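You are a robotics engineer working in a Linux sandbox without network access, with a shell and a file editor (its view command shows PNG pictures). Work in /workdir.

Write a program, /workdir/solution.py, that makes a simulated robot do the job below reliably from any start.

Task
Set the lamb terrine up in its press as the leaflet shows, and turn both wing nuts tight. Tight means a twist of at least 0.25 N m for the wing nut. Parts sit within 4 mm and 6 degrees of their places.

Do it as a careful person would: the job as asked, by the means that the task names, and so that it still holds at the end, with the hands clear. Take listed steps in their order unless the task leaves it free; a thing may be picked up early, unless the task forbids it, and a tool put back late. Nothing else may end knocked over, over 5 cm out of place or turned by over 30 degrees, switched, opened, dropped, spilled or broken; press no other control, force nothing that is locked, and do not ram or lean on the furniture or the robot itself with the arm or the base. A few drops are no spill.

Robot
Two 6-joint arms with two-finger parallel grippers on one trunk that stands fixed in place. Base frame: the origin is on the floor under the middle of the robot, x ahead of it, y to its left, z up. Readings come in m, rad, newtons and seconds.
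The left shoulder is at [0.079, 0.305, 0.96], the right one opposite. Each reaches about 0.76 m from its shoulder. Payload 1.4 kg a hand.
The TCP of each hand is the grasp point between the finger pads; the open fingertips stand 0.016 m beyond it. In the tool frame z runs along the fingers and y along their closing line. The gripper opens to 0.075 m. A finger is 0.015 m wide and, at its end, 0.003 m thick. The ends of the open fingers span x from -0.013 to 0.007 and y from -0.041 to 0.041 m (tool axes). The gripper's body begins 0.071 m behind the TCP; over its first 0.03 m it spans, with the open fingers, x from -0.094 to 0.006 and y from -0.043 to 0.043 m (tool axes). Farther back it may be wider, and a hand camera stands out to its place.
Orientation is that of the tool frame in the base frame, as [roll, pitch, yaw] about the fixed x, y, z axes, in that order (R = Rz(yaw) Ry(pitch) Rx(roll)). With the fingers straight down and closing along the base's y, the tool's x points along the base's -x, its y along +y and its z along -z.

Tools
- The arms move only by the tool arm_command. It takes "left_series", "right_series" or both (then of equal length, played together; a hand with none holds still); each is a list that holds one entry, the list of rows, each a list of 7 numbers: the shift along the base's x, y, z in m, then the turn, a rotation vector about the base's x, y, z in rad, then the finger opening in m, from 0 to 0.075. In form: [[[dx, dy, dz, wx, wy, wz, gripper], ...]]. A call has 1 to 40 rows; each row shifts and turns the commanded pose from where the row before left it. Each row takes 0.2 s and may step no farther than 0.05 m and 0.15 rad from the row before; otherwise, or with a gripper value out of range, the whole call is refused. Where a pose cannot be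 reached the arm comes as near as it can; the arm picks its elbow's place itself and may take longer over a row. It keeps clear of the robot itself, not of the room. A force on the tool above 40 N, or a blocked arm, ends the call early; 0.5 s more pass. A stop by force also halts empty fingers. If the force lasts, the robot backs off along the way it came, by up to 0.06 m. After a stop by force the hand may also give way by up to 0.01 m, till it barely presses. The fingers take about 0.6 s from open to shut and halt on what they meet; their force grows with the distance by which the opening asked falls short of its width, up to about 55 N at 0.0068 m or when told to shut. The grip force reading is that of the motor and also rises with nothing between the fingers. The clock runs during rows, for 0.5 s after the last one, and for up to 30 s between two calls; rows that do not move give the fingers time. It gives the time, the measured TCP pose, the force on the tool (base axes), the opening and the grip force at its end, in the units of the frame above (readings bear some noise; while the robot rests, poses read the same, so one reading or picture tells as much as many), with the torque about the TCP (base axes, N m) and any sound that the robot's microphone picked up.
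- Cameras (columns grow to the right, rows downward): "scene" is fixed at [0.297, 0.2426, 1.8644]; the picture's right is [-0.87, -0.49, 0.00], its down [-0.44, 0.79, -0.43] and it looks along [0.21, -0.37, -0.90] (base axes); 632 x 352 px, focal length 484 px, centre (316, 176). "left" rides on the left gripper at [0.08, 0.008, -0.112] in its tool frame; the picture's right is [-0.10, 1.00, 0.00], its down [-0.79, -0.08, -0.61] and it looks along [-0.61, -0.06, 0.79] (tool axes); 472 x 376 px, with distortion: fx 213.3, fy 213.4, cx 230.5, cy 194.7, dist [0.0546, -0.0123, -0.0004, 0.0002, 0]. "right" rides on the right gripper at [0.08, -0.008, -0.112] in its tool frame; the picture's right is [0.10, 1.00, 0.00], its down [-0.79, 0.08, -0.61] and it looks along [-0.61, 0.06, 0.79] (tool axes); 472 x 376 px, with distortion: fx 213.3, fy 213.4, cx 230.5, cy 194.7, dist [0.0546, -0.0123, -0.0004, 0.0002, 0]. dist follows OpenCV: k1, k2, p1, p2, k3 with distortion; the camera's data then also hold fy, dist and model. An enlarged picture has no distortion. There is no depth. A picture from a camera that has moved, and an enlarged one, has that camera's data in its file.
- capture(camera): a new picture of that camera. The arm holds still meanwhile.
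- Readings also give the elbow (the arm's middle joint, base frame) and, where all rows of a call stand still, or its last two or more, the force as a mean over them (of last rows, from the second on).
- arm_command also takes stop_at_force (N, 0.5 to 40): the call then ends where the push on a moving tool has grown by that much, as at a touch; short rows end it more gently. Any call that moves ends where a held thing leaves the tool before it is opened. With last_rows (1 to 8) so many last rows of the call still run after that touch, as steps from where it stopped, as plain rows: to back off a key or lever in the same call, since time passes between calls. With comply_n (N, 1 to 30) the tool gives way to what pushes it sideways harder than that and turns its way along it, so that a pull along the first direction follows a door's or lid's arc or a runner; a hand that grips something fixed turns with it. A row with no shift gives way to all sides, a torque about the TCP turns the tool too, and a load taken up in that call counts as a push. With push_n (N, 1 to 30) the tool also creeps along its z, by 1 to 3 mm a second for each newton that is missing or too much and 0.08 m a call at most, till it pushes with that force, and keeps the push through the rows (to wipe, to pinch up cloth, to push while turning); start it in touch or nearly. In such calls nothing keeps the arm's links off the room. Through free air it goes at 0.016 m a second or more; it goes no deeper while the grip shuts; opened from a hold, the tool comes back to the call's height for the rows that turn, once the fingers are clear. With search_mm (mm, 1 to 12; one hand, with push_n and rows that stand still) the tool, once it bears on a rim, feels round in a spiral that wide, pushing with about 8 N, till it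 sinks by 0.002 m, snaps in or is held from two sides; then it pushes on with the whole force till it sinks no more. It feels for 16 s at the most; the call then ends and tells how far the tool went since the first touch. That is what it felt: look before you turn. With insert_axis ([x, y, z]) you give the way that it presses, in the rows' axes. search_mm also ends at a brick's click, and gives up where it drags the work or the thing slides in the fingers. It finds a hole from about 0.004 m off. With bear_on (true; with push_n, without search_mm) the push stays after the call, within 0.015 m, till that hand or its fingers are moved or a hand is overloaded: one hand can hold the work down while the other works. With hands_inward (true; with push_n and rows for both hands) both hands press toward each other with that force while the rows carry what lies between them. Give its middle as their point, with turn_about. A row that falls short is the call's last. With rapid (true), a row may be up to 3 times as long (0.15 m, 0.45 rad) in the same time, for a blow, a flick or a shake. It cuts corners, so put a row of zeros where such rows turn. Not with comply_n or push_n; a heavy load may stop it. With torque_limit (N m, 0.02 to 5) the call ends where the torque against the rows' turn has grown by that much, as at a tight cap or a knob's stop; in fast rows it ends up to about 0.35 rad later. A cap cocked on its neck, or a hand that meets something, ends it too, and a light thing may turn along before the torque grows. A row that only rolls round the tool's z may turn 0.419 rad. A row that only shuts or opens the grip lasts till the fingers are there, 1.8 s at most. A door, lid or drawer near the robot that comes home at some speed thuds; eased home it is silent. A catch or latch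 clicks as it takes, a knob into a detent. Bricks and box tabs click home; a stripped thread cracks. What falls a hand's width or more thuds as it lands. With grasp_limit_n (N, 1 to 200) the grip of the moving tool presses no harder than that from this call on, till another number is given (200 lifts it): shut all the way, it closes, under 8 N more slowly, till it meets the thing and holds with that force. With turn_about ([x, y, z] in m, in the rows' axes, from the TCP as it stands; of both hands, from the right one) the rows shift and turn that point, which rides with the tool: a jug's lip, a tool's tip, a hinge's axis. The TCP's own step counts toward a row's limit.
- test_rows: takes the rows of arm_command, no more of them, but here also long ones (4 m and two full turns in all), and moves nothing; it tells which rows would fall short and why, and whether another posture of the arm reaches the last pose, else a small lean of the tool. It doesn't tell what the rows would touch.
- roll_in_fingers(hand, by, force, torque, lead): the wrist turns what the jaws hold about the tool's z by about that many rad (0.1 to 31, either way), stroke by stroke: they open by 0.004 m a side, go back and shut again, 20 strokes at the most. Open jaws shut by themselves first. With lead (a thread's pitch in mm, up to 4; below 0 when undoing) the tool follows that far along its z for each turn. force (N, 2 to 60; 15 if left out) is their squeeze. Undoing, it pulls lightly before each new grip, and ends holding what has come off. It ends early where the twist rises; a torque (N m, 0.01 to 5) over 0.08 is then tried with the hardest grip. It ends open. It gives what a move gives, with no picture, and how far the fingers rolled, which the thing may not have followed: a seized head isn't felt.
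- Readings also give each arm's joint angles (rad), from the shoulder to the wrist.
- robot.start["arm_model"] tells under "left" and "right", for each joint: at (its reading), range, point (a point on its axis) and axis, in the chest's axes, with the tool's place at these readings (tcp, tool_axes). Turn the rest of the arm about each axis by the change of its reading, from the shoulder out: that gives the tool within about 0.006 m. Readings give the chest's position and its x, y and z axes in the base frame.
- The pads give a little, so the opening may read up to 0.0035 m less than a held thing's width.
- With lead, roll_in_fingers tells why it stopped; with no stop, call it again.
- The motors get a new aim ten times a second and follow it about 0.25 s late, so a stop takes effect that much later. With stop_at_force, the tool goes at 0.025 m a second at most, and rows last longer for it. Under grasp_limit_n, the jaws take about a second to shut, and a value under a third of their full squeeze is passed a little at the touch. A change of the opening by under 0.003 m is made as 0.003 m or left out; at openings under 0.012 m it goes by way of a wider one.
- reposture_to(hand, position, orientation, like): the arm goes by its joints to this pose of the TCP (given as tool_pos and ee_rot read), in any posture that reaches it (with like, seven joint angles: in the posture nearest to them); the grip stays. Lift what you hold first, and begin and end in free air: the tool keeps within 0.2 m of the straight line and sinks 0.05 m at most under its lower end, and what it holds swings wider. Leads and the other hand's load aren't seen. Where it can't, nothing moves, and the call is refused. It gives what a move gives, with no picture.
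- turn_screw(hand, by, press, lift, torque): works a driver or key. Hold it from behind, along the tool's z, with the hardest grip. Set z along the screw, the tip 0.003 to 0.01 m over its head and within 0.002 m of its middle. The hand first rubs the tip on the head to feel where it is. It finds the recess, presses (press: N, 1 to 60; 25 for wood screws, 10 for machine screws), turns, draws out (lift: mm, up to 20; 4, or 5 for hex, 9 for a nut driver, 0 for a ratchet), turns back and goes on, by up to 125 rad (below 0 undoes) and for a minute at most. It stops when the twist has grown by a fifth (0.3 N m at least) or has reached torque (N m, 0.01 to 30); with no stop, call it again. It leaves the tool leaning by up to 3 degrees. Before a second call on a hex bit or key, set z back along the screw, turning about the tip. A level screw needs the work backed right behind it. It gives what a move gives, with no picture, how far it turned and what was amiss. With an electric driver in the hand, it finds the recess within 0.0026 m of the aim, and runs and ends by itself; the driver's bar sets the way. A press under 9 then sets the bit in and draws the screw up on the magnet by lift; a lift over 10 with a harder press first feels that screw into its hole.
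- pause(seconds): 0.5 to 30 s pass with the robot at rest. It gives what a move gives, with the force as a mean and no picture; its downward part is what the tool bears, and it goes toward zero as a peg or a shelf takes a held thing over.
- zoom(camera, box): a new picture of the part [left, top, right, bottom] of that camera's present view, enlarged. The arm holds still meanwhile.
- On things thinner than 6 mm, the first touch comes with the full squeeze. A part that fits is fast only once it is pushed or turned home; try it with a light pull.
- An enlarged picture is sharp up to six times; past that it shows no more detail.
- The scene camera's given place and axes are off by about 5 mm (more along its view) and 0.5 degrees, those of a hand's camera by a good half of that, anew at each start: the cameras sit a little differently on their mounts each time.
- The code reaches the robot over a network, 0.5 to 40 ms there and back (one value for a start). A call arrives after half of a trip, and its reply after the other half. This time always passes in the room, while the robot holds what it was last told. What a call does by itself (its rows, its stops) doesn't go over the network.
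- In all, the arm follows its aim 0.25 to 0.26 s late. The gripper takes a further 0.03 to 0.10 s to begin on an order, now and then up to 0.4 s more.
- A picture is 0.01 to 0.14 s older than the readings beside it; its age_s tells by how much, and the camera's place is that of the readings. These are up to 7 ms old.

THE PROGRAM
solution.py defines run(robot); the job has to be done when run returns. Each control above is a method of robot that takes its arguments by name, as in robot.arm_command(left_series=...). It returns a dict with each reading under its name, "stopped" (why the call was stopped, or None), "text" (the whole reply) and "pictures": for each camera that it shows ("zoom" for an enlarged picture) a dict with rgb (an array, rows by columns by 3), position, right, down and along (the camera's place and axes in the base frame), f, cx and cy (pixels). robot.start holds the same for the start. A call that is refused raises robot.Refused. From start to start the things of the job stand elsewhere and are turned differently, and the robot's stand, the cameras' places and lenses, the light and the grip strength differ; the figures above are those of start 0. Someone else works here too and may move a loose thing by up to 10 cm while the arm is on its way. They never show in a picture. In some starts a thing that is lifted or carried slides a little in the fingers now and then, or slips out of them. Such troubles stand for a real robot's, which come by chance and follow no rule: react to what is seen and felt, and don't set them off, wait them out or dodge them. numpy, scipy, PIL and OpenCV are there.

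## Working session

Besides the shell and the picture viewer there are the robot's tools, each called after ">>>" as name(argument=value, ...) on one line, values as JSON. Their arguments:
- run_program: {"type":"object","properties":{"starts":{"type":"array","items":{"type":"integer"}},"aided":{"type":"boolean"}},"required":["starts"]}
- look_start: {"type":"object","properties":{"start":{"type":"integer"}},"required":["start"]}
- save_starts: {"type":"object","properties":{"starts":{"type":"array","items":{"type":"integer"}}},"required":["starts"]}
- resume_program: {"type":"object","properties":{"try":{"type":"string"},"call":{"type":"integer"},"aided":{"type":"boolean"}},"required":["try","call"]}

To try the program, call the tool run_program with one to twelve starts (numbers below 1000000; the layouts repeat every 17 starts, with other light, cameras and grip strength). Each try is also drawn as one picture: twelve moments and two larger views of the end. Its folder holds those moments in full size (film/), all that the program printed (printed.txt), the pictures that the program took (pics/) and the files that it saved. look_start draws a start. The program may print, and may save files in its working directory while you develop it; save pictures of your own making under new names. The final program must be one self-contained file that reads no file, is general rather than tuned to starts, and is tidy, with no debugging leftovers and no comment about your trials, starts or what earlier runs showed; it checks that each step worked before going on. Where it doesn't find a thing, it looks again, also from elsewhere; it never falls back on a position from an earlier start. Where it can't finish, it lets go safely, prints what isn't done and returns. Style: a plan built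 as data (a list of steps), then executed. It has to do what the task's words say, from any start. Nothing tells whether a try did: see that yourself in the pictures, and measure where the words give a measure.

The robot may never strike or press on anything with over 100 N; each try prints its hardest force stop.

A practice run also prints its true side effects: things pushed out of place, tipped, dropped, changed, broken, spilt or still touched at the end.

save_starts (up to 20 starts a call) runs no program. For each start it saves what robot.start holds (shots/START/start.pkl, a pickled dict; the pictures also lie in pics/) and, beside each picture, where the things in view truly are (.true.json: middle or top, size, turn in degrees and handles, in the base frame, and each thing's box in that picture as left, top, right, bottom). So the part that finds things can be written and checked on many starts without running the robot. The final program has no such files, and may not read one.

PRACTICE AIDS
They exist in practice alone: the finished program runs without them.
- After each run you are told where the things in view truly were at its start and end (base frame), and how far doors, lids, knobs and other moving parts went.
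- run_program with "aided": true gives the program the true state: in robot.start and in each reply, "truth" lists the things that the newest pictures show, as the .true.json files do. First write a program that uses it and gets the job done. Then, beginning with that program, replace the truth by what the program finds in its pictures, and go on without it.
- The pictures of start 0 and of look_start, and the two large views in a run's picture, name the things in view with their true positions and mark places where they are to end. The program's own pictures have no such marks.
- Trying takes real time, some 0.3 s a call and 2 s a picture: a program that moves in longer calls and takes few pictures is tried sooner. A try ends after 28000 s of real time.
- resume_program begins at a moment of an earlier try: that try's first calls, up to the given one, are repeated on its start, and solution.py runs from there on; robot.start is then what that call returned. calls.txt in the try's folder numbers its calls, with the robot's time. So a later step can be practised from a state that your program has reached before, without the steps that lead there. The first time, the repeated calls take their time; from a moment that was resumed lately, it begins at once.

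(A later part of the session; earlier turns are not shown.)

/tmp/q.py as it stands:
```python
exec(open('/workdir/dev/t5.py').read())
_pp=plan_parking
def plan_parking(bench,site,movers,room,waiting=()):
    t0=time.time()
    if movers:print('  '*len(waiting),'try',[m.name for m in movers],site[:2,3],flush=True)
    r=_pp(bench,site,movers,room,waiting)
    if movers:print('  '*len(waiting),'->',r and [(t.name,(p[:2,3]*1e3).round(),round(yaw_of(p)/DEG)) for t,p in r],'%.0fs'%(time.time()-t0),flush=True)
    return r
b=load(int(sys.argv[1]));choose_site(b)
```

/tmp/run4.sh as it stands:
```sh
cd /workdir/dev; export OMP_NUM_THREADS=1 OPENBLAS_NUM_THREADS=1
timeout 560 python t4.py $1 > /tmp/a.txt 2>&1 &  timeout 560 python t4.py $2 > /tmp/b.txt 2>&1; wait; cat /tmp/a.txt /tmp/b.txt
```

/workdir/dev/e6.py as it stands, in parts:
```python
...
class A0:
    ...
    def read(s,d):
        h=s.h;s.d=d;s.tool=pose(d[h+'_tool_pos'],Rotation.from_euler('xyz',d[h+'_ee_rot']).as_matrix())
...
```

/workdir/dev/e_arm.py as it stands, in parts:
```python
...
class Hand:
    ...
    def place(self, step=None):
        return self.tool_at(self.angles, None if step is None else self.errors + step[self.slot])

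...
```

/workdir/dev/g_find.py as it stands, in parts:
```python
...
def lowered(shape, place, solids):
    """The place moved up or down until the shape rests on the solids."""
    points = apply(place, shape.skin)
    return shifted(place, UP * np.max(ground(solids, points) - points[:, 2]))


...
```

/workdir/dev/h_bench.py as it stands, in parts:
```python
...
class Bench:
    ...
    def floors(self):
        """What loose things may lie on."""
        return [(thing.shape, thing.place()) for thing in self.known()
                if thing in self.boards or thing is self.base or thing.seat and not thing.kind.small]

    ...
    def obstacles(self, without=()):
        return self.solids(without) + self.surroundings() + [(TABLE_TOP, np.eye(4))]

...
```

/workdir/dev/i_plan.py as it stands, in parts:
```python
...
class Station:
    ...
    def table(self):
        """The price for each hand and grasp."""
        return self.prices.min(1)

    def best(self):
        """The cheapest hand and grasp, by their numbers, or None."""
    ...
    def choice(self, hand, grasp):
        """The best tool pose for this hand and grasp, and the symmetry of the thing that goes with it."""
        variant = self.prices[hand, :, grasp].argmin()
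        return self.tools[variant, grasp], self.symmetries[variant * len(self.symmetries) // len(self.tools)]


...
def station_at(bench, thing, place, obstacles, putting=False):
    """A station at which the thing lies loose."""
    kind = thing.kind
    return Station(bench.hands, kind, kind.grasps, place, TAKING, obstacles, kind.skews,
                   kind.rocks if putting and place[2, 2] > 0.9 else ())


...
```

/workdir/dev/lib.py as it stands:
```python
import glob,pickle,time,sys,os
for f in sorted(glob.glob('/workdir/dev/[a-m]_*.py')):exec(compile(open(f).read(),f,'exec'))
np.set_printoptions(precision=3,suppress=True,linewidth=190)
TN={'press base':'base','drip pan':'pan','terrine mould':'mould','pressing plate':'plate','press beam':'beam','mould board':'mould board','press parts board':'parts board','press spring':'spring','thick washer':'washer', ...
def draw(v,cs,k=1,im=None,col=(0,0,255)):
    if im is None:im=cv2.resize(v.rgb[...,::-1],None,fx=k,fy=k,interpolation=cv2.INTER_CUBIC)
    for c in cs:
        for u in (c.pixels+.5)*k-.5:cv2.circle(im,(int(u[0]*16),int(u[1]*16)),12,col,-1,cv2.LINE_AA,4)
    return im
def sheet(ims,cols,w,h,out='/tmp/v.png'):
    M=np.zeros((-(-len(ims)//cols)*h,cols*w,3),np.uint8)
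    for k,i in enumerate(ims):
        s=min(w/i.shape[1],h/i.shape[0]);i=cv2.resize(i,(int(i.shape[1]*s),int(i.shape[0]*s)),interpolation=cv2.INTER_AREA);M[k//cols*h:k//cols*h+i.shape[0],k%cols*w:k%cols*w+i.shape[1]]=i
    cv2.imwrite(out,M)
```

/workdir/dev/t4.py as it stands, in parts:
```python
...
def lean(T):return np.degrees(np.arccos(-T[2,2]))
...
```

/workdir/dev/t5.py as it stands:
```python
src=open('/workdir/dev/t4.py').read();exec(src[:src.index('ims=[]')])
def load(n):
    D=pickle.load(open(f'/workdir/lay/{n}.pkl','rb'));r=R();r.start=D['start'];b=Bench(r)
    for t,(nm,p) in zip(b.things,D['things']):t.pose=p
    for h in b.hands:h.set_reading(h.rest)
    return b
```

View /tmp/v.png

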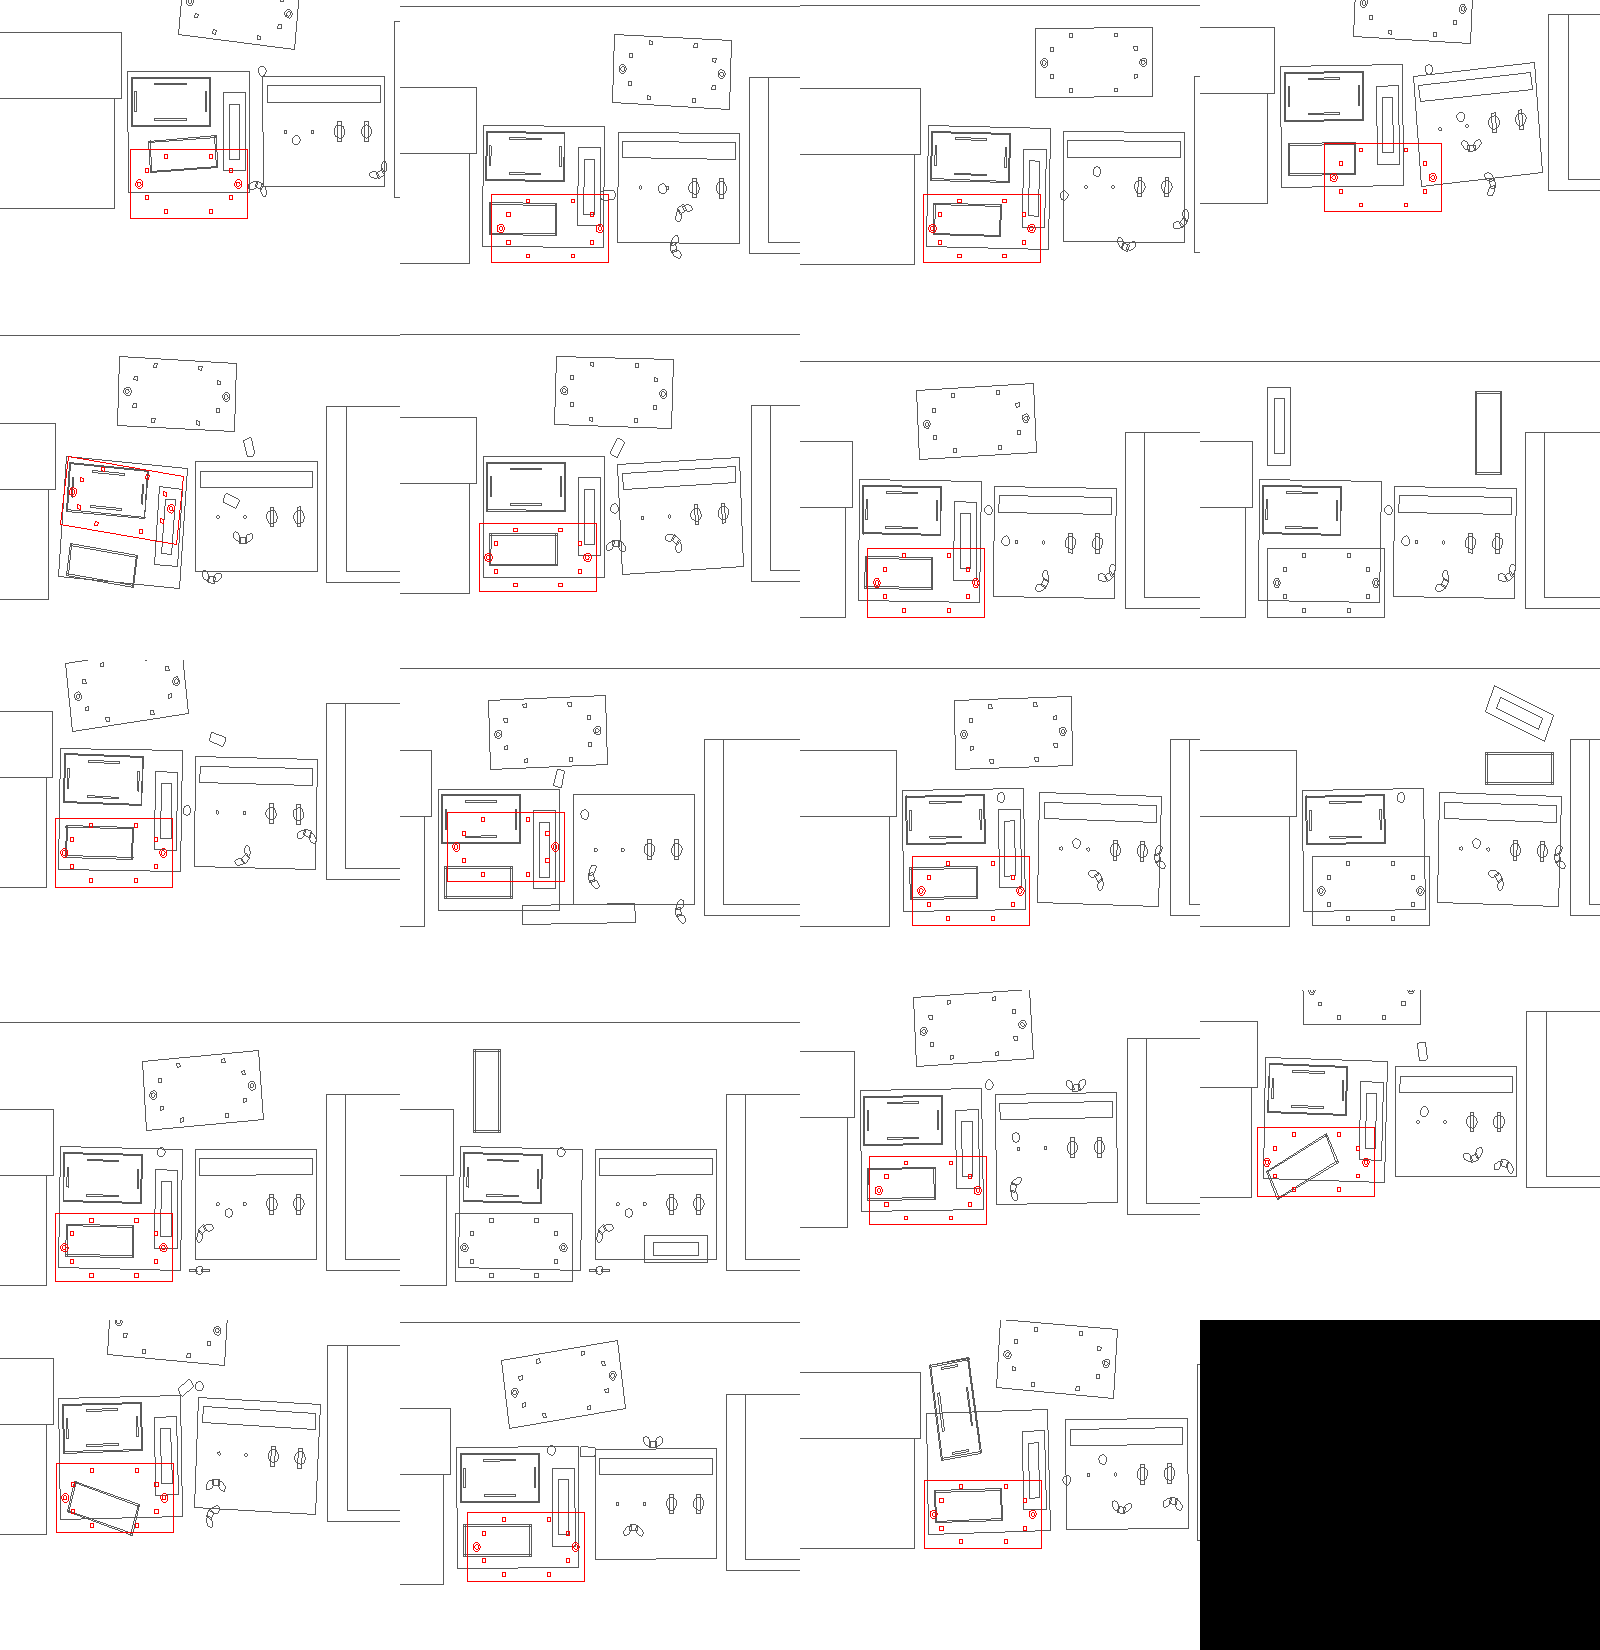

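```bash
cd /workdir/dev; export OMP_NUM_THREADS=1 OPENBLAS_NUM_THREADS=1; (for n in 4 16; do timeout 25 python /tmp/q.py $n | head -8; echo; done) > /tmp/a.txt & (for n in 11 13 15; do timeout 25 python /tmp/q.py $n | head -8; echo; done) > /tmp/b.txt; wait; cat /tmp/a.txt /tmp/b.txt | cut -c1-170
```

```text
 try ['mould', 'plate', 'nut'] [0.339 0.04 ]
   try ['nut'] [0.339 0.04 ]
   -> None 0s
   try ['plate', 'nut'] [0.339 0.04 ]
     try ['nut'] [0.339 0.04 ]
     -> None 0s
     try ['nut'] [0.339 0.04 ]
     -> None 0s

 try ['pan', 'plate', 'spring'] [0.465 0.225]
   try ['mould'] [0.465 0.225]
     try ['beam'] [0.465 0.225]
     -> [('beam', array([470., -50.]), 112)] 2s
   -> [('beam', array([470., -50.]), 112), ('mould', array([332., -88.]), 112)] 6s
       try ['plate', 'spring'] [0.465 0.225]
         try ['spring'] [0.465 0.225]
         -> None 0s

 try ['mould', 'plate', 'spring'] [0.431 0.19 ]
   try ['pan'] [0.431 0.19 ]
     try ['nut', 'nut'] [0.431 0.19 ]
       try ['nut'] [0.431 0.19 ]
       -> [('nut', array([ 516., -135.]), 180)] 2s
     -> [('nut', array([ 441., -248.]), 180), ('nut', array([ 516., -135.]), 180)] 4s
   -> [('nut', array([ 441., -248.]), 180), ('nut', array([ 516., -135.]), 180), ('pan', array([ 429., -113.]), 90)] 7s
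         try ['plate', 'spring'] [0.431 0.19 ]

 try ['mould', 'plate'] [0.342 0.164]
   try ['nut'] [0.342 0.164]
   -> [('nut', array([352.,  -8.]), 30)] 3s
     try ['plate'] [0.342 0.164]
     -> [('plate', array([ 602., -221.]), 0)] 2s
 -> [('nut', array([352.,  -8.]), 30), ('mould', array([ 339., -133.]), 90), ('plate', array([ 602., -221.]), 0)] 10s

 try ['mould', 'plate'] [0.401 0.037]
   try ['nut'] [0.401 0.037]
   -> [('nut', array([ 449., -228.]), 90)] 3s
     try ['plate'] [0.401 0.037]
     -> [('plate', array([ 661., -315.]), 0)] 2s
 -> [('nut', array([ 449., -228.]), 90), ('mould', array([ 386., -253.]), 90), ('plate', array([ 661., -315.]), 0)] 8s
Traceback (most recent call last):
  File "/tmp/q.py", line 9, in <module>
    b=load(int(sys.argv[1]));choose_site(b)
                             ~~~~~~~~~~~^^^
  File "/workdir/dev/i_plan.py", line 291, in choose_site
    moves = plan_parking(bench, site, movers, room)
  File "/tmp/q.py", line 6, in plan_parking
    r=_pp(bench,site,movers,room,waiting)
  File "/workdir/dev/i_plan.py", line 223, in plan_parking
    rest = plan_parking(bench, site, [other for other in movers[1:] if other not in done], room,
  File "/tmp/q.py", line 7, in plan_parking
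    if movers:print('  '*len(waiting),'->',r and [(t.name,(p[:2,3]*1e3).round(),round(yaw_of(p)/DEG)) for t,p in r],'%.0fs'%(time.time()-t0),flush=True)
              ~~~~~^^^^^^^^^^^^^^^^^^^^^^^^^^^^^^^^^^^^^^^^^^^^^^^^^^^^^^^^^^^^^^^^^^^^^^^^^^^^^^^^^^^^^^^^^^^^^^^^^^^^^^^^^^^^^^^^^^^^^^^^^^^^^^^^^^^^^
BrokenPipeError: [Errno 32] Broken pipe
Exception ignored on flushing sys.stdout:
BrokenPipeError: [Errno 32] Broken pipe
Traceback (most recent call last):
  File "/tmp/q.py", line 9, in <module>
    b=load(int(sys.argv[1]));choose_site(b)
                             ~~~~~~~~~~~^^^
  File "/workdir/dev/i_plan.py", line 291, in choose_site
    moves = plan_parking(bench, site, movers, room)
  File "/tmp/q.py", line 6, in plan_parking
    r=_pp(bench,site,movers,room,waiting)
  File "/workdir/dev/i_plan.py", line 223, in plan_parking
    rest = plan_parking(bench, site, [other for other in movers[1:] if other not in done], room,
  File "/tmp/q.py", line 6, in plan_parking
    r=_pp(bench,site,movers,room,waiting)
  File "/workdir/dev/i_plan.py", line 223, in plan_parking
    rest = plan_parking(bench, site, [other for other in movers[1:] if other not in done], room,
  File "/tmp/q.py", line 5, in plan_parking
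    if movers:print('  '*len(waiting),'try',[m.name for m in movers],site[:2,3],flush=True)
              ~~~~~^^^^^^^^^^^^^^^^^^^^^^^^^^^^^^^^^^^^^^^^^^^^^^^^^^^^^^^^^^^^^^^^^^^^^^^^
BrokenPipeError: [Errno 32] Broken pipe
Exception ignored on flushing sys.stdout:
BrokenPipeError: [Errno 32] Broken pipe
Traceback (most recent call last):
  File "/tmp/q.py", line 9, in <module>
    b=load(int(sys.argv[1]));choose_site(b)
                             ~~~~~~~~~~~^^^
  File "/workdir/dev/i_plan.py", line 291, in choose_site
    moves = plan_parking(bench, site, movers, room)
  File "/tmp/q.py", line 6, in plan_parking
    r=_pp(bench,site,movers,room,waiting)
  File "/workdir/dev/i_plan.py", line 223, in plan_parking
    rest = plan_parking(bench, site, [other for other in movers[1:] if other not in done], room,
  File "/tmp/q.py", line 6, in plan_parking
    r=_pp(bench,site,movers,room,waiting)
  File "/workdir/dev/i_plan.py", line 223, in plan_parking
    rest = plan_parking(bench, site, [other for other in movers[1:] if other not in done], room,
  File "/tmp/q.py", line 5, in plan_parking
    if movers:print('  '*len(waiting),'try',[m.name for m in movers],site[:2,3],flush=True)
              ~~~~~^^^^^^^^^^^^^^^^^^^^^^^^^^^^^^^^^^^^^^^^^^^^^^^^^^^^^^^^^^^^^^^^^^^^^^^^
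BrokenPipeError: [Errno 32] Broken pipe
Exception ignored on flushing sys.stdout:
BrokenPipeError: [Errno 32] Broken pipe
```

```bash
cd /workdir/dev; export OMP_NUM_THREADS=1 OPENBLAS_NUM_THREADS=1
cat > /tmp/q2.py <<'E'
exec(open('/workdir/dev/t5.py').read())
for n,k in((11,7),(11,8),(16,8)):
    b=load(n);t=b.things[k];t.pose=lowered(t.shape,t.pose,b.floors()[:2])
    for name,gone in(('all',[]),('no loose',b.things[3:7]),('no loose, base',b.things[2:7]),('nothing',b.things[2:]),('no boards',b.things)):
        st=station_at(b,t,t.place(),b.obstacles([t,*gone]));r=st.best()
        print(n,k,name,r and (r,round(st.table()[r],2),round(lean(st.choice(*r)[0]))))
E
python /tmp/q2.py
```

```text
11 7 all None
11 7 no loose ((np.int64(0), np.int64(26)), np.float64(1.02), 42)
11 7 no loose, base ((np.int64(0), np.int64(26)), np.float64(1.02), 42)
11 7 nothing ((np.int64(0), np.int64(26)), np.float64(1.02), 42)
11 7 no boards ((np.int64(0), np.int64(26)), np.float64(1.02), 42)
11 8 all ((np.int64(1), np.int64(17)), np.float64(1.49), 40)
11 8 no loose ((np.int64(1), np.int64(21)), np.float64(1.2), 50)
11 8 no loose, base ((np.int64(1), np.int64(21)), np.float64(1.2), 50)
11 8 nothing ((np.int64(0), np.int64(17)), np.float64(1.02), 40)
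11 8 no boards ((np.int64(0), np.int64(21)), np.float64(0.66), 50)
16 8 all ((np.int64(0), np.int64(30)), np.float64(0.77), 24)
16 8 no loose ((np.int64(0), np.int64(26)), np.float64(0.86), 33)
16 8 no loose, base ((np.int64(0), np.int64(26)), np.float64(0.86), 33)
16 8 nothing ((np.int64(0), np.int64(26)), np.float64(0.86), 33)
16 8 no boards ((np.int64(0), np.int64(26)), np.float64(0.86), 33)
```

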